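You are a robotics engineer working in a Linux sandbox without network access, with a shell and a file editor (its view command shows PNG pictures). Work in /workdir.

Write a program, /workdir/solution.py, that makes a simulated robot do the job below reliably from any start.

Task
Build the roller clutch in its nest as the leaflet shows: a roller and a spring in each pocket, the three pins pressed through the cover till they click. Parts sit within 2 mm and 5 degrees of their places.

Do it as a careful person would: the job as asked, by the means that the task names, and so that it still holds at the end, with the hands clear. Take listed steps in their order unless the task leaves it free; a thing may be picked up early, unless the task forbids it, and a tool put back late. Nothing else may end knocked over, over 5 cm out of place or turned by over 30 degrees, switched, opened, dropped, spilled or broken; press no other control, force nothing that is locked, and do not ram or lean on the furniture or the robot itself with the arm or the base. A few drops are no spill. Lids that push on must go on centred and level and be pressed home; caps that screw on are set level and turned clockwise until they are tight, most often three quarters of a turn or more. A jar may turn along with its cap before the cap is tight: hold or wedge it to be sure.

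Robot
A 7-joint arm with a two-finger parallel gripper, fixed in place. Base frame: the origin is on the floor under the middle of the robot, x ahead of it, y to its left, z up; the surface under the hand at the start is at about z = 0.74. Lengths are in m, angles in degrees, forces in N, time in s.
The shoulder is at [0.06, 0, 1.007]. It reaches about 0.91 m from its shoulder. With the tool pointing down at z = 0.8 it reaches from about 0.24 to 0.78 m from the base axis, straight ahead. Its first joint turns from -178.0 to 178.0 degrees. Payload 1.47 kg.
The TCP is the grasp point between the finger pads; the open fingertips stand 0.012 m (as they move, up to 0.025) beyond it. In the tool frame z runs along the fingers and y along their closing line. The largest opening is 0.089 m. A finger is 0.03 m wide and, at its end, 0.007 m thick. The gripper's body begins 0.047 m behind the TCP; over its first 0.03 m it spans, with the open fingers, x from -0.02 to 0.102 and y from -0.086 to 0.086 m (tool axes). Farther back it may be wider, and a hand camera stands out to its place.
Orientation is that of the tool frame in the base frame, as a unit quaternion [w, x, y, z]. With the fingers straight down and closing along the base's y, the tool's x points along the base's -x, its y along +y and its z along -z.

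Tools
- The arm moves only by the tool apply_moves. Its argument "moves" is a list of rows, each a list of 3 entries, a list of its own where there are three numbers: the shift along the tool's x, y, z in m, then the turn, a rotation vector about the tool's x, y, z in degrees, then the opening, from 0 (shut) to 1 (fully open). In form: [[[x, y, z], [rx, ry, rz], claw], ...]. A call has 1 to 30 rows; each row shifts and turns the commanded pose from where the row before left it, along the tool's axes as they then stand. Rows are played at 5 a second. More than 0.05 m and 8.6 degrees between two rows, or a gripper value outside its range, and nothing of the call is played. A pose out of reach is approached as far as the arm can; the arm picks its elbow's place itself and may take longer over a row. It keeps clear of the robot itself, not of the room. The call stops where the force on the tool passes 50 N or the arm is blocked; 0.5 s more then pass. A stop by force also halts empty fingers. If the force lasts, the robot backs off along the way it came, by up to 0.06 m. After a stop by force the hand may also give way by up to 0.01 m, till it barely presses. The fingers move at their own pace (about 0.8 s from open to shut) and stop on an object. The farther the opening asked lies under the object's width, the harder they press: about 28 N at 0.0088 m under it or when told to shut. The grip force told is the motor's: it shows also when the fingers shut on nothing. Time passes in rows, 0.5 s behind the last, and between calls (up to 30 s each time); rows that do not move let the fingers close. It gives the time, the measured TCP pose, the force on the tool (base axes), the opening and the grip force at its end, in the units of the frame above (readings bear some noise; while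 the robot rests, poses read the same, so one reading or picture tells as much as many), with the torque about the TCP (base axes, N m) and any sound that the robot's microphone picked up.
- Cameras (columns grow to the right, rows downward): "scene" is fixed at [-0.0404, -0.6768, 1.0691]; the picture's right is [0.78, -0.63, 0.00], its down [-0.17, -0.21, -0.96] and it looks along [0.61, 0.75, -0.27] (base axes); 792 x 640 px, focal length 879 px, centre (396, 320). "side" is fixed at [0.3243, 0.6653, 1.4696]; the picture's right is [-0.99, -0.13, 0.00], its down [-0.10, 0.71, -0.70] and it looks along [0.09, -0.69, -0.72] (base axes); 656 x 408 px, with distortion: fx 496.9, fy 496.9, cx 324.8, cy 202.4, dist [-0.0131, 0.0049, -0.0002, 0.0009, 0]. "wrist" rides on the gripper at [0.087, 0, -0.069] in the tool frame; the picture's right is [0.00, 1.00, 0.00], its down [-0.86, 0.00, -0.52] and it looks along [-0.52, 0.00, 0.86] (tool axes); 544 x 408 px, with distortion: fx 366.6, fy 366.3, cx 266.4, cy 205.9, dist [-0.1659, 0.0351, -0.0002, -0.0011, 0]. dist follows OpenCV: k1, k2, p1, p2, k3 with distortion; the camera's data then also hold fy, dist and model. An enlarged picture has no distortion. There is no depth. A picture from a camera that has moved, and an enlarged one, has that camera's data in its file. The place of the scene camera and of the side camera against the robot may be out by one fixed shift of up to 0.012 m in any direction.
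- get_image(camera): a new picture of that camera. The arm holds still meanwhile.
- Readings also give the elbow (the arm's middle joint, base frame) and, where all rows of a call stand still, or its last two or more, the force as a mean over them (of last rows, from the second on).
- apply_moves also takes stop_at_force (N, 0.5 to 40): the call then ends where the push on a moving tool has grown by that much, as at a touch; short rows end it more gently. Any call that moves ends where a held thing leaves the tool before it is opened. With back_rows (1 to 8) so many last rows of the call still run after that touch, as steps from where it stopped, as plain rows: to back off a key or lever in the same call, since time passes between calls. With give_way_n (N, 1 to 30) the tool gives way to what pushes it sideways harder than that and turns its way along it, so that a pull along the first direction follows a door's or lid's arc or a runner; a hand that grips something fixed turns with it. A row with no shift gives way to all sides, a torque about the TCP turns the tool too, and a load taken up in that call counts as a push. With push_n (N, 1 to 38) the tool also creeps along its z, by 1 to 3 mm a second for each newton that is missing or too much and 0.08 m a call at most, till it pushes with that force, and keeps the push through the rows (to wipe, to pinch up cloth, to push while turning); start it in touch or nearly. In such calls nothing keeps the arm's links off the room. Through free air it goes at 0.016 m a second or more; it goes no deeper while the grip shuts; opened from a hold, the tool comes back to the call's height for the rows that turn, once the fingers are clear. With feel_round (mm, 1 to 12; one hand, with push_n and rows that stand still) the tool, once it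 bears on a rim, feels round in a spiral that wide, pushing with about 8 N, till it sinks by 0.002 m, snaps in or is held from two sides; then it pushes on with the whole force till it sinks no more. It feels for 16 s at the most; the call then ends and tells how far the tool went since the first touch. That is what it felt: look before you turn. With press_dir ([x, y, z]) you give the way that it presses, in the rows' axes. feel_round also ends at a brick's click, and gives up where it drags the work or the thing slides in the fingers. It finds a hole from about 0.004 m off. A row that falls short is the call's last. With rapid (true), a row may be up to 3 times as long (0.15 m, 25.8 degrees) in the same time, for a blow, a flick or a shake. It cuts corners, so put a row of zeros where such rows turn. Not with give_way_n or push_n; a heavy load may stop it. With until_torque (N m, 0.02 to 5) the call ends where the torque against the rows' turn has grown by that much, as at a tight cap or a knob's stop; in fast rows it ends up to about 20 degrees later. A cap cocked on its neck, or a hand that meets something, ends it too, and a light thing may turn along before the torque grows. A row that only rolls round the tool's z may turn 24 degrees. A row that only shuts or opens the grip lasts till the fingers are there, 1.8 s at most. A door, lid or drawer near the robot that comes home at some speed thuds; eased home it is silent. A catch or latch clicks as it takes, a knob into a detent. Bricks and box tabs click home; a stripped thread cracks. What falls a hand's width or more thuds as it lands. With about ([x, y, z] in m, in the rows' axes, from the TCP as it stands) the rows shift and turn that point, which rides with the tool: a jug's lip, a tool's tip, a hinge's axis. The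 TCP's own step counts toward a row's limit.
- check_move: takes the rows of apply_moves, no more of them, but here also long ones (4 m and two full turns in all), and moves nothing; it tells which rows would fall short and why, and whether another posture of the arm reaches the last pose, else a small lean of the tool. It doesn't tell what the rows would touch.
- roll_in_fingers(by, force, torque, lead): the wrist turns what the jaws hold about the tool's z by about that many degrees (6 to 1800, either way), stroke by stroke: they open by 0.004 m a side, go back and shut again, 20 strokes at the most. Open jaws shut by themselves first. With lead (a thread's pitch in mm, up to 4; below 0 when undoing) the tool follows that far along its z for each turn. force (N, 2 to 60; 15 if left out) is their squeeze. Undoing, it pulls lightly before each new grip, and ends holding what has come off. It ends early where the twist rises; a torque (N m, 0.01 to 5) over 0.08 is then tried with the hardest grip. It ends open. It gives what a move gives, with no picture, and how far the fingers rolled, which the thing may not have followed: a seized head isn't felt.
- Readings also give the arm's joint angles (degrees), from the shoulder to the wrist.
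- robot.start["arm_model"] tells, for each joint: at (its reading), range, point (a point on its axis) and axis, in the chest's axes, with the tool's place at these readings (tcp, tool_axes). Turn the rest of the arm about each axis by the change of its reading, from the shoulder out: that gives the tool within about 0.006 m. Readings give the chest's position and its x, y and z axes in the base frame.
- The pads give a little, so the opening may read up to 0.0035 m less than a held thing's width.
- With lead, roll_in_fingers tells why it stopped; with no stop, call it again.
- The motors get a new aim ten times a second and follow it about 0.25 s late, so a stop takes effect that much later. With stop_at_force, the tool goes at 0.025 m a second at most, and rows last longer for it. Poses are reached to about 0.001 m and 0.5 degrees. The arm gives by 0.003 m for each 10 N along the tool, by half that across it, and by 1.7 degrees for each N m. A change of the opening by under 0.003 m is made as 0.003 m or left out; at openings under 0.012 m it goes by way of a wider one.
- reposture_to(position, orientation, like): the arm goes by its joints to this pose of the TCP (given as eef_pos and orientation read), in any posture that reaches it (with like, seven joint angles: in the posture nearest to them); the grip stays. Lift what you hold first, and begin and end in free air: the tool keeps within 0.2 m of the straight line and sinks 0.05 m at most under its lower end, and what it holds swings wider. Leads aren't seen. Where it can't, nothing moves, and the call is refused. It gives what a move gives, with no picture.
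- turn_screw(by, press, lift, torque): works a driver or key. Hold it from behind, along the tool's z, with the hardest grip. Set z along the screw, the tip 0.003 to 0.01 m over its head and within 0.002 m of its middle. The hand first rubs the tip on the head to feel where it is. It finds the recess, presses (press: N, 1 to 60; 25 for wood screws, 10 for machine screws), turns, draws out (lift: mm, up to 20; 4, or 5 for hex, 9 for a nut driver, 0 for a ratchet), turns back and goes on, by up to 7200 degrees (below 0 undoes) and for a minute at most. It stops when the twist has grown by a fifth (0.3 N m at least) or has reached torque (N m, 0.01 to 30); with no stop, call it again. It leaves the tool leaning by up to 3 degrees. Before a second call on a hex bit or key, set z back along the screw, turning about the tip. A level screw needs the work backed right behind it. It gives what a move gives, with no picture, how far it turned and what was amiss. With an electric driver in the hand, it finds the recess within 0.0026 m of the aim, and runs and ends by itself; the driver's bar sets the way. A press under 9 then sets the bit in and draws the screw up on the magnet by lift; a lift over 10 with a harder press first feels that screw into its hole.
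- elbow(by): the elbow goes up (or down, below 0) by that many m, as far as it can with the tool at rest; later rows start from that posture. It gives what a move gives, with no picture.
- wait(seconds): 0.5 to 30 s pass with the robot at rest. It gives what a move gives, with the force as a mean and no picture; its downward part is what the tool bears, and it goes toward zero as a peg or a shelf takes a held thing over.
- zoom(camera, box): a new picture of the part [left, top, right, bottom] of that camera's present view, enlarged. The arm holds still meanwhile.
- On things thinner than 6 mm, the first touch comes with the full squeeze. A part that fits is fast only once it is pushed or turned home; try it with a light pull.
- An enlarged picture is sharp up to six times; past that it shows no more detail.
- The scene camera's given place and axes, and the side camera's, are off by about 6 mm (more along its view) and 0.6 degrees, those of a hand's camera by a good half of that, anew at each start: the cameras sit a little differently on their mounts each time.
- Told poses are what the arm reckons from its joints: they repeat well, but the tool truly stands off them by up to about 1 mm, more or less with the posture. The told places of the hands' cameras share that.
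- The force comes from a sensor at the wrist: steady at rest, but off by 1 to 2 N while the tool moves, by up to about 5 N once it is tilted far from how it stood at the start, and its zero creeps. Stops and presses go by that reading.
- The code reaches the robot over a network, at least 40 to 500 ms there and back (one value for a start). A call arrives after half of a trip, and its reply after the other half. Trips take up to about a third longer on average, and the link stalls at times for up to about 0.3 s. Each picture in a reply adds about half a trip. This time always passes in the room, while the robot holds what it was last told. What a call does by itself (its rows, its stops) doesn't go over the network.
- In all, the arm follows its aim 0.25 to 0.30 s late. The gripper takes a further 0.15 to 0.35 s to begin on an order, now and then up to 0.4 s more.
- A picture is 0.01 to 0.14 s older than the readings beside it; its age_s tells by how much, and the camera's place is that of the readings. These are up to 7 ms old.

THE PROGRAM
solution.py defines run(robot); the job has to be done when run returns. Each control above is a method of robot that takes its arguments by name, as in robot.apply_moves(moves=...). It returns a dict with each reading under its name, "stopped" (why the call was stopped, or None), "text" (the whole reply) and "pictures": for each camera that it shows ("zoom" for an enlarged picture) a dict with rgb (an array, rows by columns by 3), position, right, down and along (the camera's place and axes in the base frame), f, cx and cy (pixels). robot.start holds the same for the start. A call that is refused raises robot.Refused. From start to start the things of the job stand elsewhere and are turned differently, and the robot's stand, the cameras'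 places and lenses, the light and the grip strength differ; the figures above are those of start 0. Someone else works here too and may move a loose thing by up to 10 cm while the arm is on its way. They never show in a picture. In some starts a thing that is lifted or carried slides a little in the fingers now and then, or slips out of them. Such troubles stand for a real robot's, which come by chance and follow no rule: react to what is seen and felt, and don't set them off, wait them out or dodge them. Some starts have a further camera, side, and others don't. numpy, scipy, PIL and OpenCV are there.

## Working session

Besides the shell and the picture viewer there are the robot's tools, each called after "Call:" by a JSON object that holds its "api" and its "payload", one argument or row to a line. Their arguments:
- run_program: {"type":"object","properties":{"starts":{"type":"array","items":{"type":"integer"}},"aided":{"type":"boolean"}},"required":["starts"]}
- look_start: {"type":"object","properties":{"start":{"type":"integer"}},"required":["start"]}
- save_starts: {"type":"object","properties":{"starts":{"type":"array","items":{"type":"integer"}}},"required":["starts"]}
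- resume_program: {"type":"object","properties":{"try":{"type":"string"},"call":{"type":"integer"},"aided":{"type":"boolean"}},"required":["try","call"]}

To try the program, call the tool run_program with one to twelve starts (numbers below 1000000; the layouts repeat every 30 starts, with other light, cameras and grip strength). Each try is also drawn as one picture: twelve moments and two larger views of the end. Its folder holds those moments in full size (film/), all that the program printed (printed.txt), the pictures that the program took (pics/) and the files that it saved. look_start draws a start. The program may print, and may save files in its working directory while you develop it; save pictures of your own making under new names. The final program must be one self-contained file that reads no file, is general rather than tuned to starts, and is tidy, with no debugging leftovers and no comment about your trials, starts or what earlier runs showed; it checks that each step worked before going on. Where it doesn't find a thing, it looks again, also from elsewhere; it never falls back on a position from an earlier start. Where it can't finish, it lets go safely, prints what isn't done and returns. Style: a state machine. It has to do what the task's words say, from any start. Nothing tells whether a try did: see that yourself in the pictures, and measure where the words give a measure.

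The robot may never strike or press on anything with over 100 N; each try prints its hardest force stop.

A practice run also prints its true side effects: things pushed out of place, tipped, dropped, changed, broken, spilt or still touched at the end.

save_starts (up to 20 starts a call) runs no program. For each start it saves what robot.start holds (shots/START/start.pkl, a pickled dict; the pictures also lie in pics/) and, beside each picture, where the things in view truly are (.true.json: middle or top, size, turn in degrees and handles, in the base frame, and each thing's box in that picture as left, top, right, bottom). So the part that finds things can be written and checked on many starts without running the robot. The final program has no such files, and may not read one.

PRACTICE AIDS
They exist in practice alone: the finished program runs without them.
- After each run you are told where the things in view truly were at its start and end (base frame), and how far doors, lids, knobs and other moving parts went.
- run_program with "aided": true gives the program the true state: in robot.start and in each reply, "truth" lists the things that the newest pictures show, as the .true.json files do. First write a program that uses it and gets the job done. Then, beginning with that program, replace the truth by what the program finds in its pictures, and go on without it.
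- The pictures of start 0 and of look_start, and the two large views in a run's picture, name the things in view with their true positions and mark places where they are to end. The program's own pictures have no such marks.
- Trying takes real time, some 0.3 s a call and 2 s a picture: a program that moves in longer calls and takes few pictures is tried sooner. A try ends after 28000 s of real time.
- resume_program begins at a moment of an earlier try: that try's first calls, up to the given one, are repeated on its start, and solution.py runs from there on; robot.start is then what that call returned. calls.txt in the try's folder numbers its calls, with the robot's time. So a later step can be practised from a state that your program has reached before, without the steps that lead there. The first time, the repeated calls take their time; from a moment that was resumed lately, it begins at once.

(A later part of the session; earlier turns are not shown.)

```bash
cd /workdir && wc -l src/*.py && cat src/e_find.py
```

```text
   95 src/a_head.py
  112 src/b_shapes.py
  180 src/c_vision.py
  216 src/d_arm.py
  195 src/e_find.py
  248 src/f_map.py
  237 src/g_plan.py
  613 src/h_job.py
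 1896 total
# ---------------------------------------------------------------- finding the parts

SMALL = ("roller", "spring", "pin")
MIRROR = np.diag([1.0, -1.0, 1.0])      # a spring that stands on its other end looks like its mirror image


@dataclass(eq=False)
class Part:
    kind: str
    pose: Pose
    score: float = 0.0

    @property
    def shape(self):
        return SHAPES[self.kind]

    @property
    def middle(self):
        return self.pose(self.shape.middle)

    @property
    def corners(self):
        return self.pose(self.shape.hull)

    @property
    def level(self):
        """The height of its lowest point."""
        return self.corners[:, 2].min()

    @property
    def merit(self):
        """Its score, with an allowance for the likeliest attitude."""
        return self.score + 0.06 * self.upright

    def spun(self, z, x=0.0, y=0.0):
        """The same part turned about its middle."""
        return Part(self.kind, Pose(self.middle, turn(x, y, z)) @ self.pose.shifted(-self.middle))

    @property
    def upright(self):
        tilt = self.pose.tilt
        tilt = tilt if self.kind in ("pin", "race", "cover") else min(tilt, 180 - tilt)
        return tilt < (8 if self.kind in SMALL else 3)


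def cell_of(points):
    at = np.clip(np.rint((np.asarray(points)[..., :2] - CORNER) / CELL), 0, vec(*CELLS) - 1).astype(int)
    return at[..., 0], at[..., 1]


def from_point(p):
    return np.hypot(GRID[..., 0] - p[0], GRID[..., 1] - p[1])


def level_edges(view, z):
    """A picture's edge pixels laid on a level: places, directions of their normals, and length of each."""
    rows, columns = np.nonzero(view.edge)
    pixels, angle = np.c_[columns, rows].astype(float), view.normal[rows, columns].astype(float)
    points = view.onto_level(pixels, z)
    along = view.onto_level(pixels + np.c_[-np.sin(angle), np.cos(angle)], z) - points
    return points, np.arctan2(along[:, 0], -along[:, 1]), np.linalg.norm(along, axis=1)


def peaks(votes, least, spacing, most):
    found = np.argwhere((votes == ndimage.maximum_filter(votes, int(spacing / CELL))) & (votes > least))
    return [GRID[i, j] for i, j in sorted(found, key=lambda at: -votes[at[0], at[1]])[:most]]


def round_spots(views, rims, where):
    """Places where level circles (radius, height) may have their centre."""
    votes = np.zeros(CELLS)
    for view in views:
        tally = np.zeros(CELLS)
        for radius, z in rims:
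            points, angle, length = level_edges(view, z)
            for side in (-radius, radius):
                centres = points[:, :2] + side * np.c_[np.cos(angle), np.sin(angle)]
                np.add.at(tally, cell_of(centres), length / radius)
        votes = np.maximum(votes, cv2.GaussianBlur(tally, (0, 0), 1.2))
    return peaks(votes * where, 0.08, 30, 6)


def small_spots(views, where):
    """Places where edges of all directions crowd together, as they do round a small part."""
    votes, weights = np.zeros(CELLS), np.full(CELLS, 1e-3)
    for view in views:
        points, angle, length = level_edges(view, 13)
        sums = np.zeros((3, *CELLS))
        for layer, weight in zip(sums, (1, np.cos(2 * angle), np.sin(2 * angle))):
            np.add.at(layer, cell_of(points), length * weight)
            layer[:] = cv2.GaussianBlur(layer, (0, 0), 5 / CELL) / CELL ** 2
        steepness = view.camera.p[2] / np.hypot(view.camera.p[2], from_point(view.camera.p))
        weight = view.laid_flat(True, 13, 12) * steepness ** 6
        votes += weight * (sums[0] - np.hypot(sums[1], sums[2]))
        weights += weight
    return [spot for spot in peaks(votes / weights, 0.07, 14, 600) if where[cell_of(spot)]]


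def attitudes(kind):
    """The ways in which a part of this kind may stand, lean or lie."""
    def spun(axes, period, step):
        return [turn(z=angle) @ axes for angle in range(0, period, step)]

    level, lying = np.eye(3), turn(y=90)
    if kind == "housing":
        return spun(level, 120, 4)
    if kind == "roller":
        return [level] + spun(lying, 180, 20) + spun(turn(y=50), 360, 45)
    if kind == "pin":
        leaning = [axes for tilt in (35, 60, 115, 140) for axes in spun(turn(y=tilt), 360, 30)]
        return [level, turn(y=180)] + spun(turn(y=84), 360, 20) + leaning
    if kind == "spring":
        return [*spun(level, 180, 15), *spun(MIRROR, 180, 15), *spun(lying, 360, 15), *spun(lying @ turn(z=90), 360, 15)]
    leaning = spun(turn(y=10), 360, 60) + spun(turn(y=21), 360, 30) + spun(turn(y=32), 360, 20)
    return [level] + leaning + {"race": [turn(y=180)] + spun(lying, 360, 15), "ring": spun(lying, 180, 15)}.get(kind, [])


def resting(kind, axes, spot, level):
    """The pose with that attitude whose middle is over `spot` and whose lowest point is on `level`."""
    shape = SHAPES[kind]
    p = spot - axes @ shape.middle
    return Pose((p[0], p[1], level - (shape.hull @ axes[2]).min()), axes)


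def seeing(views, point, most=4, margin=6):
    """The pictures that show a point, the most central first."""
    shown = [view for view in views if view.shows(view.project(point), margin * view.scale(point))]
    return sorted(shown, key=lambda view: np.abs(view.project(point) / view.size - 0.5).max())[:most]


def colour_at(views, point, bench_hue):
    """Blueness and brightness (as log ratios) of a small patch, against those of the bench."""
    shades = []
    for view in views:
        patch = view.project(point + np.array(list(product((-1.5, 0, 1.5), (-1.5, 0, 1.5), (0,)))))
        shades.append((float(np.median(view.lookup(view.hue, patch)[:, 1])) - bench_hue[1],
                       float(np.median(view.lookup(view.light, patch))) - np.percentile(np.float32(view.light[::8, ::8]), 65)))
    return np.median(shades, axis=0)


def colour_suits(views, part, bench_hue):
    """Springs are blue, pins have a black head, the ring is bronze, and rollers are grey unless they mirror something."""
    point = part.pose({"pin": (0, 0, 20.5), "ring": (20.5, 0, 8)}.get(part.kind, part.shape.middle))
    blueness, brightness = colour_at(views, point, bench_hue)
    if part.kind == "roller":
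        return any(abs(blue) < 0.3 and bright > -1.1 for blue, bright in (colour_at([view], point, bench_hue) for view in views))
    suits = {"spring": blueness > 0.35, "pin": abs(blueness) < 0.3 and brightness < -0.5, "ring": blueness < -0.3}
    return suits.get(part.kind, True)


def match_holes(views, pose, span=60):
    """The cover turned about its own axis till its holes lie where the pictures show them, and their score."""
    holes = SHAPES["cover holes"]
    turned_poses = [pose @ Pose(axes=turn(z=angle)) for angle in np.arange(-span, span, 1.5)]
    ranked = sorted(turned_poses, key=lambda trial: -slide(views, holes, trial, 0, 1.0)[1])
    found, score = max((fit(views, holes, trial, vec(0.4, 0.4, 0, 0, 0, 10), 1.0, pose.axes) for trial in ranked[:4]),
                       key=lambda trial: trial[1])
    return pose @ Pose(axes=turn(z=(pose.inverse() @ found).yaw)), score


def polished(views, part):
    """The part refitted from other heights and attitudes nearby, since close rims and highlights catch a model wrongly."""
    for _ in range(3):
        starts = [Part(part.kind, part.pose.shifted(rise * UP)) for rise in (0, -1.5, 1.5, -3.5, 3.5, -6)]
        if not part.upright:
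            starts += [part.spun(angle) for angle in (-3, 3, -6, 6, -9, 9, -12, 12)]
            starts += [part.spun(0, *lean) for lean in product((-6, 0, 6), repeat=2)]
            if part.pose.tilt < 15:
                starts.append(Part(part.kind, resting(part.kind, turn(z=part.pose.yaw), part.middle, part.level)))
        trials = [Part(part.kind, *fit(views, part.shape, slide(views, part.shape, start.pose, 2.5, 0.5)[0],
                                       STANDING if start.upright else FREE, 0.8)) for start in starts]
        before, part = part, max(trials + [part], key=lambda trial: trial.merit)
        if part.merit < before.merit + 0.03:
            break
    return part


def identify(views, kinds, spot, level, reach, bench_hue=None, closely=False):
    """The part, of one of these kinds, that best explains the pictures near a spot; None if none does."""
    trials = []
    for kind in kinds if views else ():
        stride = 1.5 if reach > 7 or kind not in SMALL else 1.0
        slid = [slide(views, SHAPES[kind], resting(kind, axes, spot, level), reach, stride) for axes in attitudes(kind)]
        ranked = sorted(slid, key=lambda trial: -trial[1] - 0.05 * (trial[0].tilt == 0))[:5 if kind == "spring" else 3]
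        for pose, _ in ranked + [slid[0]] * (kind not in SMALL and slid[0] not in ranked):
            part = Part(kind, pose)
            play = STANDING if part.upright else FREE
            if kind == "cover":
                pose = match_holes(views, fit(views, part.shape, pose, play * (1, 1, 2, 1, 1, 0), 2.5)[0])[0]
            if kind == "housing" or colour_suits(views, part, bench_hue):
                part.pose, part.score = fit(views, part.shape, pose, play)
                trials.append(polished(views, part) if closely else part)
    return max(trials, key=lambda part: part.merit, default=None)
```

```bash
cd /workdir && cat src/h_job.py
```

```text
# ---------------------------------------------------------------- the job

@dataclass(eq=False)
class Seat:
    """A place in the clutch, in the housing's frame."""
    kind: str
    pose: Pose
    rim: float              # the height from which the part is lowered into it
    outward: float = 0.0    # the heading away from the housing's axis
    filled: bool = False    # the part has been seen in it
    felt: bool = False      # the part has been felt to go all the way down
    error: Pose = Pose()    # where the part has been seen, counted from its place
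    nudges: int = 0

    @property
    def along(self):
        """How far the top of a roller or spring stands from its place, toward the pocket's wide end."""
        return self.error((0, 0, 19))[1]

    def askew(self, degrees, mm):
        """Whether the part stands turned or aside in its place by more than that; the cover's holes allow a third of the turn."""
        if self.kind == "spring":
            return abs(self.error.yaw) > degrees or self.along < -mm
        if self.kind == "cover":
            return abs(self.error.yaw) > degrees / 3
        return self.kind == "roller" and self.along > 1.5 + mm

    @property
    def done(self):
        return self.filled and self.felt and (self.nudges > 3 or not self.askew(2.5, 1))


def leaflet_seats():
    """The seats in the order of the leaflet's steps."""
    seats = [Seat("ring", Pose((0, 0, RING_SEAT)), HOUSING_TOP), Seat("race", Pose((0, 0, POCKET_FLOOR)), HOUSING_TOP)]
    for kind, place in (("roller", (30.4, 0.0, POCKET_FLOOR)), ("spring", (30.7, SPRING_PLACE, POCKET_FLOOR))):
        seats += [Seat(kind, Pose(axes=turn(z=angle)) @ Pose(place), HOUSING_TOP, angle) for angle in range(0, 360, 60)]
    seats.append(Seat("cover", Pose((0, 0, HOUSING_TOP), turn(z=FIRST_HOLE)), POCKET_FLOOR + SHAPES["race"].height))
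    for angle in FIRST_HOLE + vec(0, 120, 240):
        foot = PIN_CIRCLE * toward(angle) + (HOUSING_TOP + COVER_PLATE - 16) * UP
        seats.append(Seat("pin", Pose(foot), HOUSING_TOP + COVER_PLATE, angle))
    return seats


class Job:
    """A state machine: each state is a method that returns the next one, or None at the end."""
    MOST_MISHAPS, MOST_SEARCHES, MOST_APPROACHES, LOOKING_OPENING = 12, 6, 60, 26

    def __init__(self, robot):
        self.arm = Arm(robot)
        self.seats = leaflet_seats()
        self.housing = self.bench = None
        self.parts, self.shunned, self.vacated = [], [], []
        self.seat, self.part, self.grasp, self.held = self.seats[0], None, None, None
        self.mishaps = self.searches = self.approaches = self.surveys = self.seen_high = 0
        self.unsure = False

    def run(self):
        state = self.find_housing
        while state:
            try:
                state = state()
            except (Mishap, self.arm.robot.Refused) as trouble:
                print(f"{state.__name__}: {trouble}")
                self.mishaps += 1
                self.unsure = True
                state = self.recover if self.mishaps <= self.MOST_MISHAPS + 3 else None
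        missing = [seat.kind for seat in self.seats if not seat.done or seat.askew(5, 2)]
        print("Not done: " + ", ".join(missing) if missing else "The clutch is built.")

    # -- what stands where

    def seats_of(self, *kinds):
        return [seat for seat in self.seats if seat.kind in kinds]

    def roller_beside(self, spring):
        return next(seat for seat in self.seats_of("roller") if seat.outward == spring.outward)

    def built(self):
        return [Part(seat.kind, self.housing @ seat.pose) for seat in self.seats if seat.filled]

    def obstacles(self):
        return Obstacles(self.bench, [part for part in self.parts if part is not self.part and part.score > 0.28] + self.built())

    def promise(self, part):
        """How likely a part is there and can be had; failures at its place count against it."""
        return part.score - 0.2 * sum(apart(part.middle, old.p) < 25 for old in self.shunned)

    def fitting_turn(self):
        """The tool's yaw at the seat that twists the wrist least, and the side of the pads for the part."""
        straight = bearing(self.housing.p)
        if self.seat.kind in SMALL:
            outward = self.housing.yaw + self.seat.outward
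            return (outward, -1) if abs(wrap(outward - straight)) < 80 else (outward + 180, 1)
        if self.seat.kind == "cover" and self.held:
            error = (self.housing @ self.seat.pose).yaw - (tool_pose(UP, straight) @ self.held).yaw
            return straight + wrap(error, 120), 0
        return straight, 0

    def righting_pitch(self):
        """The tool's pitch at which the held part stands upright."""
        axis = self.held.axes[:, 2]
        return wrap(np.degrees(np.arctan2(axis[0], -axis[2])), 180 if self.part.kind in ("roller", "ring") else 360)

    def tool_at(self, foot):
        """The tool pose that has the held part upright over its seat with its foot at that height."""
        tool = tool_pose((0, 0, 0), self.fitting_turn()[0], self.righting_pitch())
        return tool.shifted((*self.housing(self.seat.pose.p)[:2], foot) - (tool @ self.held).p)

    # -- getting about

    def hand_cloud(self):
        """Points on the hand and on what it holds, in the tool frame."""
        points = hand_points(round(max(self.arm.width, self.arm.opening)))
        return np.vstack([points, self.held(self.part.shape.hull)]) if self.held else points

    def above(self, pose, gap, margin, obstacles):
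        """That pose, raised as far as needed to keep the hand and its load `gap` above all that is within `margin`."""
        return pose.shifted(max(obstacles.depth(pose(self.hand_cloud()), margin).max() + gap, 0) * UP)

    def travel(self, *goals):
        """Goes up, across by way of these poses and down to the last, clear of everything on the map."""
        arm, obstacles, cloud = self.arm, self.obstacles(), self.hand_cloud()
        for stops in ([arm.aim, *goals], [arm.aim, drawn_in(arm.aim), *goals[:-1], drawn_in(goals[-1]), goals[-1]]):
            route, easy = [], True
            for start, goal in zip(stops, stops[1:]):
                way = [start] + arm.way(start, goal, 25, 10)
                height = max(pose.p[2] + max(obstacles.depth(pose(cloud), 20).max() + 14, 50 - pose(cloud)[:, 2].min())
                             for pose in way)
                way = [pose.shifted(max(height - pose.p[2], 0) * UP) for pose in way]
                route, easy = route + [way[0], way[-1]], easy and all(map(within_reach, way[1:-1]))
            if easy:
                break
        arm.move(*route, goals[-1], brisk=not self.held)

    def way_round(self, goal):
        """Poses that bring a small part round the housing to its seat, never over the bore or other pockets."""
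        start, centre = self.arm.aim, self.housing.p * (1, 1, 0)
        outward = heading(self.housing(self.seat.pose.p) - centre)
        sweep = wrap(heading(start.p - centre) - outward)
        angles = [outward + np.sign(sweep) * angle for angle in (125, 75, 25) if angle < abs(sweep) - 10]
        first, last = (wrap(pose.yaw - bearing(pose.p)) for pose in (start, goal))
        poses = []
        for angle, twist in zip(angles, np.linspace(first, last, len(angles) + 1)[1:]):
            place = centre + 85 * toward(angle) + goal.p[2] * UP
            poses.append(tool_pose(place, bearing(place) + twist))
        return poses

    def let_go(self, lift):
        """Eases the grip and then opens it a little, so that the fingers guide the part as it drops."""
        width = self.arm.width
        for opening in (width - 2, width + 1.3, max(width + 7, 16)):
            self.arm.grip(opening)
        self.held = None
        self.arm.move(self.arm.aim.shifted(lift * UP), settle=1)

    # -- looking

    def sweep(self, radius, pitch, angles):
        """Pictures of strips of the bench from high up."""
        views = []
        for angle in angles:
            self.arm.move(camera_over(around_shoulder(radius, angle, 340), angle, pitch), brisk=True)
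            views += [self.arm.zoom([left, 0, left + 290, 218]) for left in (0, 254)]
        return views

    def look_down(self, twist, pitch, height):
        """A picture of the whole housing from above, with the tool so turned."""
        top, yaw = self.housing((0, 0, HOUSING_TOP)), bearing(self.housing.p) + twist
        pose = camera_over(top + height * (UP + np.tan(np.radians(19 - pitch)) * toward(yaw)), yaw, pitch)
        self.arm.opening = self.LOOKING_OPENING
        self.arm.raise_elbow()
        if self.bench:
            self.travel(self.above(pose, 10, 8, self.obstacles()))
        else:
            self.arm.move(pose, brisk=True)
        return self.arm.look_at(top, 58)

    def locate_housing(self, view):
        """Takes the housing's place from a picture that shows it clearly; it has some play in its nest."""
        view, cover = view.copy(), self.seats_of("cover")[0]
        for part in self.built():
            if part.kind in ("race", "pin"):
                view.hide(part.corners[part.corners[:, 2] > HOUSING_TOP])
        if self.held:
            view.hide((view.tool @ self.held)(self.part.shape.hull * 1.05))
        kind, within = ("cover", cover.pose @ Pose(axes=cover.error.axes)) if cover.filled else ("housing", Pose())
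        pose, score = match(view, SHAPES[kind], self.housing @ within, 3, STANDING)
        if score > 0.3:
            self.housing = Pose(pose.p * (1, 1, 0), self.housing.axes if cover.filled else turn(z=pose.yaw))

    def look_into(self, seat, view):
        """Notes whether the seat has its part; `view` shows the housing from straight above."""
        place, hue = self.housing @ seat.pose, self.bench.hue
        if seat.kind in ("roller", "spring"):
            view = self.arm.look_at(place((0, 3, 19)), 16)
        starts = {"roller": [Pose((0, along, 0)) for along in (0, 2.5, 5, 7.5, 10)]
                  + [resting("roller", turn(x=-lean), vec(0, 5.5, 0), 0) for lean in (29, 42)],
                  "spring": [Pose(axes=turn(z=angle) @ end) for angle, end in product((0, -8, 8), (np.eye(3), MIRROR))],
                  "pin": [Pose(proud * UP) for proud in (0, 5, 10)]}.get(seat.kind, [Pose()])
        shape = SHAPES.get(seat.kind + " end", SHAPES[seat.kind])
        play = LEVEL if seat.kind in ("roller", "spring") else STANDING
        pose, score = max((match(view, shape, place @ start, 1.5, play) for start in starts), key=lambda trial: trial[1])
        if seat.kind == "cover":
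            pose = match_holes([view], pose)[0]
        error = seat.error = place.inverse() @ pose
        if seat.kind == "ring":
            seat.filled = score > 0.4 and colour_at([view], pose((20.5, 0, 8)), hue)[0] < -0.5 and error.p[2] < 4
        elif seat.kind == "spring":
            seat.filled = score > 0.4 and colour_at([view], pose((0, 0, 19)), hue)[0] > 0.4 and apart(error.p, (0, 0)) < 2.2
        else:
            seat.filled = score > (0.45 if seat.kind == "roller" else 0.34)
        seat.felt = seat.felt and seat.filled

    def viewpoints(self, yaw, pitch):
        """Two tool poses for a close look at the chosen part, turned as near to `yaw` as leaves the sight free."""
        middle, small = self.part.middle, self.part.kind in SMALL
        others, everything = self.obstacles(), Obstacles(self.bench, self.parts + self.built())
        inward = np.sign(450 - apart(middle, SHOULDER)) * toward(bearing(middle))
        choices = []
        for aside, lean in product(sorted(range(-150, 181, 30), key=abs), (pitch, 20, 35)):
            poses, cost = [], abs(aside) / 30 + abs(lean - pitch) / 15
            for slant in np.radians(vec(8, 28) - lean if small else vec(16, 24) - lean):
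                eye = middle + (135 if small else 165) * (np.cos(slant) * UP + np.sin(slant) * toward(yaw + aside))
                nearer = (self.above(camera_over(eye + way * inward, yaw + aside, lean), 10, 20, everything)
                          for way in range(0, 80, 8))
                poses.append(next(filter(within_reach, nearer), None))
                if poses[-1]:
                    sight = np.linspace(middle + 5 * UP, poses[-1](MOUNT.p), 50)
                    cost += sum((others.depth(sight, margin) > 0).sum() for margin in (0, 4, 8)) / 1.5
            choices += [(cost, poses)] * all(poses)
            if choices and min(cost for cost, _ in choices) <= abs(aside) / 30:
                break
        return min(choices, key=lambda choice: choice[0], default=(0, []))[1]

    def inspect(self, yaw, pitch):
        """Measures the chosen part in two close pictures, the tool turned as it will be for the grasp."""
        part, views = self.part, []
        for pose in self.viewpoints(yaw, pitch):
            self.travel(pose)
            views.append(self.arm.look_at(part.middle, part.shape.radius + 16))
        for reach in (6, 17):
            found = identify(views, [part.kind], part.middle, part.level * (part.level > 6), reach, self.bench.hue, True)
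            if found and found.score > (0.42 if part.kind in SMALL else 0.33):
                if min(fit([view], part.shape, found.pose, LEVEL, 0.6)[1] for view in views) > 0.25:
                    break
        else:
            return None
        flat = abs(wrap(found.pose.tilt, 90)) < 8
        floors = [0, PLATE_TOP] + [HOUSING_TOP + COVER_PLATE * (part.kind == "pin")] * int(flat)
        self.seen_high = next((found.level - floor for floor in floors if abs(found.level - floor) < 3.5), 0)
        return found.pose.shifted(-self.seen_high * UP)

    def sight_held(self, pushed=False):
        """Looks at the part in the fingers and notes where it has slid, swung or been pushed up; tells whether it was seen."""
        shape, held = self.part.shape, self.held
        view = self.arm.look_at((self.arm.pose @ held)(shape.middle), shape.radius + 12)
        tool = view.tool.shifted(self.seen_high * (self.grasp.tool.axes[2] @ view.tool.axes.T))
        middle = held(shape.middle)
        if pushed:
            starts = [held.shifted(-way * UP) for way in range(13)]
        else:
            starts = [Pose(middle, turn(y=angle)) @ held.shifted(-middle) for angle in (0, -8, 8, -16, 16, -28, 28)]
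        slid = [slide([view], shape, tool @ pose, 0.8 if pushed else 8, 0.8) for pose in starts]
        pose = max(slid, key=lambda trial: trial[1] + 0.03 * (trial is slid[0]))[0]
        pose, score = fit([view], shape, pose, vec(4, 1, 4, 2, 15, 10), 1.2, tool.axes)
        if score < 0.3:
            return False
        if self.part.kind == "cover":
            matched, clearness = match_holes([view], pose, 20)
            pose = matched if clearness > 0.35 else pose
        seen, sight = tool.inverse() @ pose, held.p - MOUNT.p
        change = seen @ held.inverse()
        across = np.linalg.norm(np.cross(seen.p - held.p, sight)) / np.linalg.norm(sight)
        if across > 1.7 or np.linalg.norm(seen.p - held.p) > 3.5 or change.tilt > 3.5:
< truncated lines 276-326 >
...np.linspace(*ends, count)[::way])
        self.bench = self.bench or Bench(self.housing, views)
        self.bench.learn(views)
        kinds = [seat.kind for seat in self.seats_of("cover", "race", "ring")[::-1] if not seat.filled]
        larger = find_large_parts(views, self.bench, kinds, [old.p for old in self.shunned if old.purpose == "look"])
        self.bench.settle(larger)
        self.part, self.parts = None, larger + find_small_parts(views, self.bench, larger)
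        return self.choose if self.surveys == 1 else self.search_housing

    def search_housing(self):
        """Looks for a part that has come down on the clutch itself."""
        if not all(seat.filled for seat in self.seats_of(self.seat.kind)):
            views = [self.look_down(twist, pitch, 190) for twist, pitch in ((70, 0), (0, 19), (-70, 0))]
            stray = find_on_housing(views, self.seat.kind, self.bench, self.built())
            if stray.score > 0.4:
                self.parts.append(stray)
        return self.choose

    # -- states: fetching a part

    def choose(self):
        """Takes the next seat in the leaflet's order, and the likeliest part for it."""
        self.unsure = False
        seat = next((seat for seat in self.seats if not seat.done), None)
        if seat is None:
            return self.finish
        if seat is not self.seat:
            self.seat, self.vacated, self.mishaps, self.searches, self.approaches = seat, [], 0, 0, 0
        parts = [part for part in self.parts if part.kind == seat.kind and self.promise(part) > 0.28 - 0.12 * self.searches]
        strays = [part for part in parts if part.level > 28]
        if seat.filled and not strays:
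            return self.nudge if seat.felt else self.press
        self.part = max(strays or parts, key=self.promise, default=None)
        self.approaches += bool(self.part)
        self.searches += not self.part
        if self.searches > self.MOST_SEARCHES or self.approaches > self.MOST_APPROACHES:
            print(f"No {seat.kind} can be found and fetched.")
            return self.finish
        return self.approach if self.part else self.survey

    def approach(self):
        """Looks closely at the part and settles on a grasp."""
        arm, part, side = self.arm, self.part, self.fitting_turn()[1]
        arm.opening = self.LOOKING_OPENING
        arm.unwind()
        grasp = best_grasp(part, side, self.obstacles(), self.shunned, bearing(part.middle))
        doubt = Grasp("look", part.middle, 0, 0, 0, 0)
        self.shunned.append(doubt)
        for _ in range(3):
            yaw, pitch = (grasp.yaw, np.clip(grasp.pitch, 0, 35)) if grasp else (bearing(part.middle), 30)
            pose = self.inspect(yaw, pitch)
            if pose is None:
                self.parts.remove(part)
                if part.score < 0.4 or self.mishaps:
                    return self.choose
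                raise Mishap(f"the {part.kind} is not where it was seen")
            moved = apart(pose(part.shape.middle), part.middle) > 7
            part.pose, part.score = pose, 1.0
            self.parts = [part] + [other for other in self.parts
                                   if apart(other.middle, part.middle) > (9 if other.score > 0.45 else 17)]
            if part.kind not in SMALL:
                self.bench.settle([part])
            grasp = best_grasp(part, side, self.obstacles(), self.shunned, yaw)
            if grasp is None:
                doubt.purpose = "none"
                raise Mishap(f"the {part.kind} cannot be grasped where it is")
            if abs(wrap(grasp.yaw - yaw)) < 12 and not moved:
                break
        self.shunned.remove(doubt)
        self.grasp = grasp
        return self.pick

    def pick(self):
        arm, grasp, part = self.arm, self.grasp, self.part
        arm.opening = grasp.opening
        over = grasp.tool.shifted((part.corners[:, 2].max() + 4 - grasp.tool(hand_points(grasp.opening))[:, 2].min()) * UP)
        self.shunned.append(grasp)
        self.travel(self.above(over, 3, 8, self.obstacles()))
        if not arm.feel(grasp.tool, force=4) and arm.pose.p[2] > grasp.p[2] + 1.5:
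            raise Mishap(f"the fingers met something on their way down to the {part.kind}")
        arm.grip(0)
        turnable = grasp.purpose == "shift" and part.kind in SMALL
        if not (4 if turnable else grasp.width - 3.5) < arm.width < grasp.width + 2:
            raise Mishap(f"the fingers closed to {arm.width:.1f} mm, not on the {part.kind}")
        self.shunned.pop()
        arm.gripped = arm.width
        self.held = arm.pose.inverse() @ (squared(part, grasp.yaw, arm.width) if turnable else part.pose)
        self.held.p[1] -= self.held(part.shape.middle)[1]
        return self.carry if grasp.purpose == "fit" and not self.seat.filled else self.set_down

    def set_down(self):
        """Takes the held part to a free spot, and stands it up there if the grasp allows that."""
        arm, part = self.arm, self.part
        stays_lying = self.grasp.purpose == "shift" and not part.upright

        def place():
            pitch = self.grasp.pitch if stays_lying else np.clip(self.righting_pitch(), SHALLOWEST - 8, STEEPEST + 4)
            return free_spot(part, self.held, pitch, self.fitting_turn()[1], self.bench, self.obstacles(), self.vacated)

        self.vacated.append(part.middle)
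        goal, before = place(), self.held
        self.travel(goal.shifted(12 * UP))
        if self.sight_held() and self.held is not before:
            goal = place()
            self.travel(goal.shifted(12 * UP))
        arm.move(goal.shifted(5 * UP))
        arm.feel(goal.shifted(-3 * UP), force=2, stride=1.0)
        part.pose = arm.pose @ self.held
        part.pose.p[2] -= part.level
        self.let_go(25)
        return self.recover if self.unsure else self.choose

    # -- states: fitting it

    def carry(self):
        """Brings the part over its seat, and measures the housing and the part in the fingers there."""
        arm, seat, before = self.arm, self.seat, self.held
        goal = self.tool_at(seat.rim + 12)
        if seat.kind in SMALL:
            self.travel(*self.way_round(goal), goal)
            self.locate_housing(arm.look_at(self.housing((0, 0, HOUSING_TOP)), 52))
        else:
            self.travel(goal)
        if not self.sight_held() or abs(self.righting_pitch()) > 8 or abs(self.held.p[0] - before.p[0]) > 4:
            raise Mishap(f"the {seat.kind} sits badly in the fingers")
        return self.insert

    def wedge_in(self, offset, slant):
        """Slips the spring in at a slant between the pocket's end and a roller that is in its way."""
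        frame, edge = self.housing @ self.seat.pose, vec(0, -4.35, 0)
        upright = frame.inverse() @ self.tool_at(POCKET_FLOOR).shifted(offset)

        def leaning(angle, along, depth):
            """The spring's low edge that far from the pocket's end and that deep in it."""
            place = (0, POCKET_END - SPRING_PLACE - along, HOUSING_TOP - POCKET_FLOOR - depth)
            return frame @ Pose(place, turn(x=angle)) @ Pose(-edge) @ upright

        width, slope = 8.7 * np.cos(np.radians(slant)), np.tan(np.radians(slant))
        self.arm.move(self.tool_at(self.seat.rim + 6), leaning(slant, 0.5, -3))
        way = [leaning(slant, 0.5, 0.5 * slope - 0.3), leaning(slant, width + 0.5, (width + 0.5) * slope - 0.5)]
        way += [leaning(angle, 8.7 * np.cos(np.radians(angle)) + 0.5, width * slope) for angle in np.linspace(slant, 0, 5)[1:]]
        return self.arm.feel(*way, force=12, stride=1.0)

    def attempts(self):
        """Offsets from the seat (outward, round the housing) to try in turn, each with a slant for a spring."""
        offsets = [(0, 0), (0.8, 0), (-0.8, 0), (0, 0.8), (0, -0.8), (1.7, 0), (-1.7, 0), (0, 1.6), (0, -1.6)]
        straight = [(offset, 0) for offset in offsets]
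        if self.seat.kind != "spring":
            return straight
        crowding = self.roller_beside(self.seat).along
        slanted = [((out, 0), 20 if crowding < 5 else 30) for out in (0, 0.7, -0.7, 0, 1.3, -1.3)]
        return straight[:4] + slanted[:3] + straight[5:7] if crowding < 1.2 else slanted

    def insert(self):
        """Lowers the part into its seat as far as the fingers can follow, trying round about where it catches."""
        arm, seat = self.arm, self.seat
        floor = HOUSING_TOP + COVER_PLATE * (seat.kind in ("pin", "cover"))
        for offset, slant in self.attempts():
            offset = turn(z=self.housing.yaw + seat.outward) @ (*offset, 0)
            tips = self.tool_at(0)(hand_points(round(arm.width)))[:, 2].min()
            foot = max(seat.pose.p[2] - 1.0, floor + 0.6 - tips)
            deep = max(foot, 41.0) if seat.kind == "pin" else foot + (0.8 if seat.kind == "ring" else 2.2)
            arm.move(self.tool_at(seat.rim + 2.5).shifted(offset))
            unloaded = arm.force
            if slant and not self.wedge_in(offset, slant):
                arm.move(arm.aim.shifted(6 * UP), settle=1)
                continue
            arm.feel(self.tool_at(foot).shifted(offset), force=4, stride=1.2)
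            arm.work_down(self.tool_at(deep).p[2], unloaded, 14 if slant else 10 if seat.kind in ("pin", "cover") else 8)
            stiff = seat.kind in SMALL and (arm.force - unloaded)[2] > 6
            if stiff:
                self.sight_held(pushed=True)
            reached = (arm.pose @ self.held).p[2]
            if reached < HOLDS[seat.kind].entered:
                arm.relax(unloaded)
                self.let_go(seat.rim + self.part.shape.height + 3 - reached - tips)
                self.parts.remove(self.part)
                seat.felt = seat.kind in ("roller", "spring") and reached < deep + 0.5 and not stiff
                return self.check if seat.felt else self.press
            arm.move(arm.aim.shifted((seat.rim + 2.5 - reached + arm.pose.p[2] - arm.aim.p[2]) * UP), settle=1)
        raise Mishap(f"the {seat.kind} does not go into its place")

    def press(self):
        """Presses the part home with the fingertips, and feels whether its top is where it should be."""
        arm, seat, hold = self.arm, self.seat, HOLDS[self.seat.kind]
        top = seat.pose.p[2] + SHAPES[seat.kind].height
        top = max(top, HOUSING_TOP) if seat.kind in SMALL else top
        spot = self.housing(seat.pose.p + hold.offset * toward(seat.outward))
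        goal = tool_pose((*spot[:2], top + fingertip(hold.pressing[0])), self.fitting_turn()[0])
        arm.grip(hold.pressing[0])
        self.travel(goal.shifted(max(62 - top, 18) * UP))
        unloaded, clicks = arm.force, arm.clicks
        if arm.feel(goal.shifted(4 * UP), force=4, stride=2.5):
            arm.feel(goal.shifted(-3 * UP), force=4, stride=1.0)
        arm.work_down(goal.p[2] + 0.8, unloaded, hold.pressing[1])
        proud = arm.pose.p[2] - goal.p[2]
        arm.move(goal.shifted(max(70 - top, 25) * UP), settle=1)
        seat.felt = -2 < proud < (1.9 if arm.clicks > clicks else 1.4)
        if not seat.felt:
            raise Mishap(f"the top of the {seat.kind} is {proud:.1f} mm off its height")
        return self.check

    def stroke(self, lean, outward, top, start, end, pressure):
        """Draws the inner edge of the shut fingertips along the pocket, bearing lightly on what is at that height."""
        arm, (yaw, side) = self.arm, self.fitting_turn()
        tool, frame = tool_pose((0, 0, 0), yaw, -side * lean), self.housing @ self.seat.pose

        def edge_at(along, height):
            return tool.shifted(frame((outward, along, height - POCKET_FLOOR)) - tool((15 * side, 0, fingertip(0))))

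        arm.grip(0)
        self.travel(edge_at(start, top + 26))
        arm.move(edge_at(start, top + 4))
        arm.feel(edge_at(start, top - 3), force=2, stride=0.5)
        level = top + arm.pose.p[2] - edge_at(start, top).p[2] - pressure / 3.3
        arm.move(edge_at(start, level))
        arm.feel(edge_at(end, level), force=7, stride=0.6)
        arm.move(arm.aim.shifted(26 * UP), settle=1)

    def turn_cover(self):
        """Takes the cover by its hub where it lies and turns its holes over the housing's."""
        arm, hold, error = self.arm, HOLDS["cover"], self.seat.error
        hub = (self.housing @ self.seat.pose @ error)((0, 0, hold.tips[0] + fingertip(hold.width)))
        grasp = tool_pose(hub, bearing(hub))
        arm.opening = hold.width + 10
        self.travel(grasp.shifted(25 * UP))
        if not arm.feel(grasp, force=4):
            raise Mishap("the fingers met something on their way down to the cover")
        arm.grip(0)
        arm.feel(tool_pose(hub, bearing(hub) - error.yaw), force=10)
        self.let_go(25)

    def nudge(self):
        """Turns the cover; lays a spring flat against the pocket's end; tips a leaning roller back, or draws it to its place."""
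        seat = self.seat
        seat.nudges += 1
        if seat.kind == "cover":
            self.turn_cover()
        elif seat.kind == "spring":
            self.stroke(20, 0, HOUSING_TOP - 1, -5.5, -2.5, 4)
        elif seat.error.tilt > 10 or seat.along > 7.5 and seat.nudges == 1:
            self.stroke(0, -7, HOUSING_TOP, 25, 8, 2)
        else:
            self.stroke(20, 0, HOUSING_TOP - 1, min(seat.along + 1.5, 8), 0.5, 4)
        return self.check

    def check(self):
        """Looks whether the part is in its seat; after a mishap, and at the end of a step, at all seats of its kind."""
        seat, alike = self.seat, self.seats_of(self.seat.kind)
        twist = np.clip(wrap(self.arm.aim.yaw - bearing(self.housing.p)), -70, 70)
        view = self.look_down(twist, 19, 160)
        if seat.kind != "cover":
            self.locate_housing(view)
        for other in alike if self.unsure or seat is alike[-1] else [seat]:
            self.look_into(other, view)
            if other.kind == "spring":
                self.look_into(self.roller_beside(other), view)
        if seat.kind == "pin" and not any(pin.filled for pin in alike):
            self.look_into(self.seats_of("cover")[0], view)
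        if self.unsure:
            return self.survey
        if not seat.filled:
            raise Mishap(f"the {seat.kind} is not seen in its place")
        return self.choose

    # -- states: trouble and the end

    def recover(self):
        """Sets down what is still held, gets clear and looks at everything afresh."""
        arm = self.arm
        if arm.gripped and self.mishaps <= self.MOST_MISHAPS + 1:
            arm.move(arm.aim.shifted(30 * UP))
            return self.set_down
        self.held = None
        arm.grip(min(arm.width + 8, FULL_OPENING))
        arm.rise(150)
        if self.mishaps > self.MOST_MISHAPS:
            return self.finish
        arm.unwind()
        return self.check if self.bench else self.find_housing

    def finish(self):
        self.arm.rise(220)
        return None


def run(robot):
    Job(robot).run()
```

```bash
cd /workdir && cat src/g_plan.py src/a_head.py
```

```text
# ---------------------------------------------------------------- choosing grasps

@dataclass
class Hold:
    """How a kind of part is held for fitting it."""
    width: float      # between the pads
    band: tuple       # the heights on the part that the pads can bear on
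    tips: tuple       # heights of the fingertips above the part's foot, the best first
    offset: float     # of the part from the middle of the pads, to keep them off the race or the hub
    entered: float    # its foot is in the seat once it is below this height
    pressing: tuple   # opening of the fingers and their greatest force for pressing it home


HOLDS = {
    "ring": Hold(48.0, (0, 8), (2.5,), 0, 43.0, (14, 12)),
    "race": Hold(42.0, (20, 33), (22.5,), 0, 28.0, (30, 15)),
    "cover": Hold(56.6, (6, 17), (8.0,), 0, 47.0, (42, 18)),
    "roller": Hold(12.0, (0, 19), (13.2, 14.7), 7.5, 34.5, (0, 10)),
    "spring": Hold(8.7, (0, 19), (13.2, 14.7), 7.5, 34.5, (0, 8)),
    "pin": Hold(12.0, (16, 25), (18.0,), 5, 42.3, (0, 36)),
}
STEEPEST, SHALLOWEST = 63.0, -27.0


@dataclass(eq=False)
class Grasp:
    """`purpose` is "fit" (into the clutch), "shift" (to a free spot) or "erect" (stand it up on one)."""
    purpose: str
    p: np.ndarray
    yaw: float
    pitch: float
    width: float
    cost: float
    opening: float = 0.0

    @property
    def tool(self):
        return tool_pose(self.p, self.yaw, self.pitch)


@lru_cache(maxsize=64)
def hand_points(width):
    """Points all over the hand, close together at the fingertips."""
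    clouds = []
    for index, (low, high) in enumerate(hand_boxes(width)):
        spacing = (3, 3.5, 8) if index < 4 else (9, 12, 30)
        ticks = [np.linspace(a, b, int((b - a) / step) + 2) for a, b, step in zip(low, high, spacing)]
        clouds.append(np.array(list(product(*ticks))))
    return np.vstack(clouds)


def grasp_points(width):
    """Points on the hand and in the gap between its fingertips, where nothing but the part may be."""
    gap = product(np.linspace(-15, 15, 9), np.linspace(-width / 2, width / 2, int(width / 4) + 1), [fingertip(width)])
    return np.vstack([hand_points(width), list(gap)])


class Obstacles:
    """The map's heights with the loose parts on it, for telling how much room a pose leaves."""
    MARGINS = ((8, 0.0), (4, 0.4), (2, 1.0), (0, 2.5))

    def __init__(self, bench, parts):
        heights = bench.with_parts(parts)
        self.heights = {margin: cv2.dilate(heights, disc(margin)) for margin in (0, 2, 4, 8, 20)}

    def depth(self, points, margin):
        """How deep each point is in the obstacles once they are widened by a margin."""
        return self.heights[margin][cell_of(points)] - points[..., 2]

    def crowding(self, points):
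        """0 with room all round, up to 2.5 for a near miss, and 6 or more for an overlap."""
        for margin, cost in self.MARGINS:
            depth = self.depth(points, margin)
            if depth.max() < -0.7:
                return cost
        return 6 + np.minimum(depth[depth > -0.7] + 1, 10).sum() / 20


def fitting_grasps(part, side):
    """Upright grasps; `side` tells whether the part is to sit on the camera's side of the pads' middle."""
    hold = HOLDS[part.kind]
    yaws = part.pose.yaw + vec(0, 180) if part.kind == "spring" else np.arange(0, 360, 10.0)
    for yaw, (rank, tips) in product(yaws, enumerate(hold.tips)):
        p = part.pose.p - side * hold.offset * toward(yaw)
        p[2] = part.level + tips + fingertip(hold.width)
        yield Grasp("fit", p, yaw, 0.0, hold.width, 0.5 * rank)


def pad_grasps(purpose, point, yaw, pitch, width, cost, floor):
    """Grasps with `point` at various places on the pads that keep the fingertips above `floor`."""
    axes, slope = tool_pose(point, yaw, pitch).axes, np.radians(pitch)
    for across, back in product((0, -4, -7, -10, -11.5, -13, 4, 7, 10, 11.5, 13), (2, 3.5, 5, 7)):
        if point[2] - back * np.cos(slope) - 15 * abs(np.sin(slope)) - across * np.sin(slope) > floor:
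            bite = min(back, 15 - abs(across), 5)
            p = point - axes @ (across, 0, fingertip(width) - back)
            yield Grasp(purpose, p, yaw, pitch, width, cost + 0.25 * (5 - bite) + 0.01 * abs(across))


def span_across(part, yaw):
    """The width of a part between the pads of a tool with that yaw, and where its middle lies along their closing line."""
    closing = toward(yaw + 90)
    if part.kind not in SMALL and abs(part.pose.axes[:, 2] @ closing) < 0.7:
        return HOLDS[part.kind].width, part.middle @ closing
    return float(np.ptp(part.corners @ closing)), ((part.corners @ closing).min() + (part.corners @ closing).max()) / 2


def squared(part, yaw, width):
    """The pose into which pads with that yaw have turned a small part, told by their width."""
    def misfit(angle):
        return abs(span_across(part.spun(angle), yaw)[0] - 0.3 - width) + abs(angle) / 60

    return part.spun(min(range(-75, 76, 5), key=misfit)).pose


def shifting_grasps(part):
    """Grasps, leaning if need be, for taking a part elsewhere; pads that meet a small part askew turn it square."""
    hold, level, axis = HOLDS[part.kind], part.level, part.pose.axes[:, 2]
    lying = abs(part.pose.tilt - 90) < 15
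    if part.upright:
        point, floor = part.middle + (part.shape.height / 2 - 3.5) * UP, level + 1.2 + hold.band[0] * (part.kind != "pin")
        square, period = part.pose.yaw, 90 if part.kind == "spring" else 15
    elif part.kind in SMALL or abs(part.pose.tilt - 90) < 30:
        point, floor = part.pose((0, 0, np.mean(hold.band))), level + 1.2
        square, period = heading(axis), 90 if lying else 180
    else:
        return
    turns = range(0, 360, 15 if part.kind in SMALL and (part.upright or lying) else period)
    for skew, pitch in product(turns, (0, 10, 20, 30, 37, 43, 50, -10, -20)):
        yaw = square + skew
        if pitch == 0 or abs(wrap(yaw - bearing(point))) < 100:
            width, centre = span_across(part, yaw)
            backward = part.kind != "roller" and toward(yaw) @ axis > 0.5
            cost = 3.2 + 0.02 * abs(pitch) + backward + (skew % period > 0) * (1 + abs(wrap(skew, 90)) / 60)
            middle = point + (centre - point @ toward(yaw + 90)) * toward(yaw + 90)
            touched = part.corners[np.argsort(part.corners @ toward(yaw + 90))[[0, -1]]] * (1, 1, 0) + middle[2] * UP
            for grasp in pad_grasps("shift", middle, yaw, pitch, width, cost, floor):
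                across, _, along = grasp.tool.inverse()(touched).T
                if skew % period == 0 or np.abs(across).max() < 13.5 and along.max() < fingertip(width) - 1:
                    yield grasp


def erecting_grasps(part):
    """Grasps at the upper end of a part that lies or leans, from which a swing of the wrist stands it up."""
    poses, clear = [part.pose], 0 if part.kind in SMALL else HOLDS[part.kind].band[0] + 0.5
    if part.kind in ("roller", "ring"):
        poses.append(part.pose @ Pose((0, 0, part.shape.height), turn(y=180)))
    for pose in poses:
        point = pose((0, 0, part.shape.height - {"pin": 4.5, "ring": 2.0}.get(part.kind, 3.0)))
        for yaw, swing in ((heading(pose.axes[:, 2]) + 180, -pose.tilt), (heading(pose.axes[:, 2]), pose.tilt)):
            width = span_across(part, yaw)[0]
            for pitch in (*np.arange(SHALLOWEST, STEEPEST + 1, 9.0), -swing):
                if not (SHALLOWEST - 4 <= pitch + swing <= STEEPEST and SHALLOWEST - 10 <= pitch <= STEEPEST):
                    continue
                cost = 0.5 + 0.01 * max(abs(pitch), abs(pitch + swing))
                for grasp in pad_grasps("erect", point, yaw, pitch, width, cost, part.level + 0.9):
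                    tips = grasp.tool([(x, 0, fingertip(width)) for x in (-15, 15)])
                    if pose.inverse()(tips)[:, 2].min() > clear:
                        yield grasp


def toppling_grasps(part):
    """Grasps at the top of a pin or race that stands on its head, from which a swing of the wrist lays it down."""
    point, width = part.pose((0, 0, 3)), {"pin": 6.0, "race": 48.0}[part.kind]
    for yaw, (pitch, then) in product(np.arange(0, 360, 20.0), ((SHALLOWEST, STEEPEST), (STEEPEST, SHALLOWEST))):
        for grasp in pad_grasps("erect", point, yaw, pitch, width, 1.0, part.level + 0.9):
            tool = tool_pose(grasp.p, yaw, then)
            lowest = (tool @ grasp.tool.inverse())(part.corners)[:, 2].min()
            if tool([(x, 0, fingertip(width)) for x in (-15, 15)])[:, 2].min() > lowest + 1.5:
                yield grasp


def settling_grasps(part, side):
    """The grasps that get a part on toward its seat: fitting it if it stands, else standing it up."""
    if part.kind in ("pin", "race") and part.pose.tilt > 135:
        return toppling_grasps(part)
    return fitting_grasps(part, side) if part.upright else erecting_grasps(part)


def cheapest(grasps, obstacles, limit):
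    """The cheapest of these grasps that is within reach, the room that it leaves counted in; None if all pass the limit."""
    best, strains = None, {}
    for grasp in sorted(grasps, key=lambda grasp: grasp.cost):
        if grasp.cost >= limit:
            break
        attitude = grasp.yaw, grasp.pitch
        if attitude not in strains:
            strains[attitude] = max(strain(grasp.tool), strain(grasp.tool.shifted(60 * UP)))
        for spare, extra in ((10, 0), (5, 0.5)) if grasp.cost + strains[attitude] < limit else ():
            opening = max(round(grasp.width) + spare, 14)
            lift = grasp.tool.axes[:, 2] * (fingertip(grasp.width) - fingertip(opening))
            cost = grasp.cost + strains[attitude] + extra + obstacles.crowding(grasp.tool(grasp_points(opening)) + lift)
            if cost < limit:
                best, limit, grasp.opening = grasp, cost, opening
    return best


def best_grasp(part, side, obstacles, shunned, liked_yaw):
    """The best way to take hold of a part; grasps like those in `shunned` have failed before."""
    grasps = [*shifting_grasps(part), *settling_grasps(part, side)]
    for grasp in grasps:
        grasp.cost += abs(wrap(grasp.yaw - bearing(grasp.p))) / 300 + min(abs(wrap(grasp.yaw - liked_yaw)), 40) / 200
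        grasp.cost += 4 * sum(apart(grasp.p, old.p) < 40 and abs(wrap(grasp.yaw - old.yaw)) < 25
                              and grasp.purpose == old.purpose for old in shunned)
    return cheapest(grasps, obstacles, 26)


def ready_for_grasp(part, side, obstacles):
    """Whether a part put down there, give or take a little, needs no further shift."""
    return all(cheapest(settling_grasps(part.spun(slack), side), obstacles, 2.6) for slack in (-8, 8))


def free_spot(part, held, pitch, side, bench, obstacles, vacated):
    """The tool pose, at that pitch, for setting a held part down where the next grasp has room."""
    room = ndimage.distance_transform_edt(obstacles.heights[0] == 0) * CELL - part.shape.radius
    radius = from_point(SHOULDER)
    usable = (room > 30) & (radius > 340) & (radius < 640) & (np.abs(GRID[..., 1] - bench.housing.p[1]) < 420)
    for place in vacated:
        usable &= from_point(place) > 40
    cost = np.where(usable & (GRID[..., 0] > 310), from_point(part.middle) - 4 * np.minimum(room, 60), np.inf)[::12, ::12]
    spots = GRID[::12, ::12].reshape(-1, 3)[np.argsort(cost, axis=None)[:np.isfinite(cost).sum()]]
    second_best = None
    for spot, twist in product(spots, sorted(range(-120, 121, 20), key=abs)):
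        axes = tool_pose(spot, bearing(spot) + twist, pitch).axes @ held.axes
        placed = Part(part.kind, resting(part.kind, axes, spot, 0))
        tool = placed.pose @ held.inverse()
        if not (within_reach(tool) and within_reach(tool.shifted(90 * UP))):
            continue
        if obstacles.crowding(tool(hand_points(round(HOLDS[part.kind].width) + 16)) + 3 * UP) > 0:
            continue
        second_best = second_best or tool
        if not placed.upright and placed.pose.tilt < 70 or ready_for_grasp(placed, side, obstacles):
            return tool
    if second_best is None:
        raise Mishap("there is no free spot on the bench")
    return second_best


"""Builds the roller clutch in its nest: ring, race, six rollers, six springs, cover, three pins.

Everything is found with the wrist camera, by laying edge models of the parts over its pictures.
Lengths are in mm and angles in degrees; z is counted from the bench top.
"""
from copy import copy
from dataclasses import dataclass
from functools import lru_cache
from itertools import product

import cv2
import numpy as np
from scipy import ndimage
from scipy.optimize import least_squares
from scipy.spatial.transform import Rotation

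ROUGH_BENCH = np.array([0.0, 0.0, 740.0])
SHOULDER = np.array([60.0, 0.0, 267.0])
UP = np.array([0.0, 0.0, 1.0])


# ---------------------------------------------------------------- geometry

def vec(*values):
    return np.array(values, float)


def turn(x=0.0, y=0.0, z=0.0):
    """Rotation matrix of a rotation vector."""
    return cv2.Rodrigues(np.radians(vec(x, y, z)))[0]


def wrap(angle, period=360.0):
    return (angle + period / 2) % period - period / 2


def heading(v):
    return np.degrees(np.arctan2(v[1], v[0]))


def toward(angle):
    return vec(np.cos(np.radians(angle)), np.sin(np.radians(angle)), 0)


def apart(a, b):
    """Distance in the plane of the bench."""
    return np.hypot(a[0] - b[0], a[1] - b[1])


class Pose:
    """A rigid placement; `a @ b` chains two of them and `a(points)` maps points."""

    def __init__(self, p=(0, 0, 0), axes=np.eye(3)):
        self.p, self.axes = np.array(p, float), axes

    def __call__(self, points):
        return np.asarray(points, float) @ self.axes.T + self.p

    def __matmul__(self, other):
        return Pose(self(other.p), self.axes @ other.axes)

    def inverse(self):
        return Pose(-self.p @ self.axes, self.axes.T)

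    def shifted(self, by):
        return Pose(self.p + by, self.axes)

    @property
    def yaw(self):
        return heading(self.axes[:, 0])

    @property
    def tilt(self):
        return np.degrees(np.arccos(np.clip(self.axes[2, 2], -1, 1)))


def tool_pose(p, yaw, pitch=0.0, roll=0.0):
    """Fingers down, camera side toward `yaw`; a positive pitch swings the fingertips that way."""
    return Pose(p, turn(z=yaw) @ turn(y=-pitch) @ turn(x=180 + roll))


def tool_angles(pose):
    """Yaw, pitch and roll as `tool_pose` takes them."""
    axes = pose.axes
    return pose.yaw, np.degrees(np.arcsin(axes[2, 0])), np.degrees(np.arctan2(-axes[2, 1], -axes[2, 2]))


def bearing(p):
    return heading(p - SHOULDER)


def around_shoulder(radius, angle, z):
    return vec(SHOULDER[0], SHOULDER[1], z) + radius * toward(angle)
```

```bash
cd /workdir && ls runs 2>/dev/null | tail -3; ls -d */ ; cat dev/lg.sh; cat dev/t3.py dev/insp.py
```

```text
028_start96
028_start97
028_start99
__pycache__/
dev/
pics/
runs/
shots/
src/
src_v1/
src_v2/
src_v3/
src_v4/
src_v5/
src_v6/
src_v7/
start0/
#!/bin/sh
# lg.sh run pattern before after : compact log excerpt
grep -n -B${3:-6} -A${4:-6} -- "$2" /workdir/runs/$1/log.txt | sed 's/^[0-9]*[-:]//; s/apply_moves //; s/  */ /g; s/stop_at_force/saf/; s/{.rapid.: False}//; s/{.rapid.: True}/R/; s/; the commanded.*//' | cut -c1-${5:-170}
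from insp import *
import time
kind=sys.argv[1]; rng=np.random.default_rng(0); bad=n_=0; gain=[]
for run,n,views,spot,true,tilt,hue,yaw in inspections(kind,sys.argv[2]):
    if len(sys.argv)>3 and tilt<5: continue
    out=[]; flag=0
    for k in range(3 if kind not in SMALL else 1):
        lv=0 if true[2]<{'race':30,'cover':20}.get(kind,14) else 12 if true[2]<30 else true[2]-17 if tilt<3 else {'race':30,'cover':42}.get(kind,44)
        sp=spot+rng.normal(size=3); p=identify(views,[kind],sp,lv+(0,2,4)[k],6,hue)
        if not p: out.append('None'); flag=1; continue
        t=time.time(); q=identify(views,[kind],sp,lv+(0,2,4)[k],6,hue,True); t=time.time()-t; n_+=1
        e=q.middle-true; b=np.abs(e).max()>2.4 or abs(wrap(q.pose.tilt-tilt,180))>3 and abs(wrap(q.pose.tilt+tilt,180))>3; bad+=b; flag|=b or (q.score-p.score>0.08 and kind in SMALL); gain.append(t)
        out.append(f's{p.score:.2f} t{p.pose.tilt:.0f}->{np.round(e,1)} t{q.pose.tilt:.0f} s{q.score:.2f}{" BAD" if b else ""}'.ljust(45))
    if flag: print(run,n,f't{tilt:.0f}'.ljust(4),*out,flush=True)
print(kind,'bad',bad,'of',n_,'time',np.mean(gain))
import sys,re,os; sys.path.insert(0,'/workdir/dev')
from lib import *; import core; from core import *
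def inspections(kind,pat='02[0-9]_*'):
    """(run, views, spot, true middle, true tilt, hue)"""
    for d in sorted(glob.glob('/workdir/runs/'+pat)):
        run=d.split('/')[-1]
        if not os.path.exists(d+'/log.txt') or not os.path.isdir(d+'/pics'): continue
        try: T,H,view=run_setup(run,core)
        except Exception: continue
        L=T.split('\n'); hue=None
        for i,l in enumerate(L):
            g=re.match(r'  inspect '+kind+r' \[(.*?)\].*moved \[(.*?)\] true\[(.*?)\] y(\S+) t(\S+)',l)
            if not g: continue
            f=lambda s:np.array([float(x) for x in s.split()])
            ns=[int(m[1]) for x in L[max(i-2,0):i] for m in [re.match(r'\s+#(\d+) ',x)] if m]
            if len(ns)<2 or ns[1]!=ns[0]+2: continue
            if hue is None:
                n0=int(re.search(r'survey #(\d+)',T)[1]); hue=np.median(np.float32([view(n0+k).hue[::8,::8] for k in range(2,36,3)]).reshape(-1,2),axis=0)
            yield run,ns[0],[view(n+1) for n in ns],f(g[1])-f(g[2]),f(g[3]),float(g[5]),hue,float(g[4])
```

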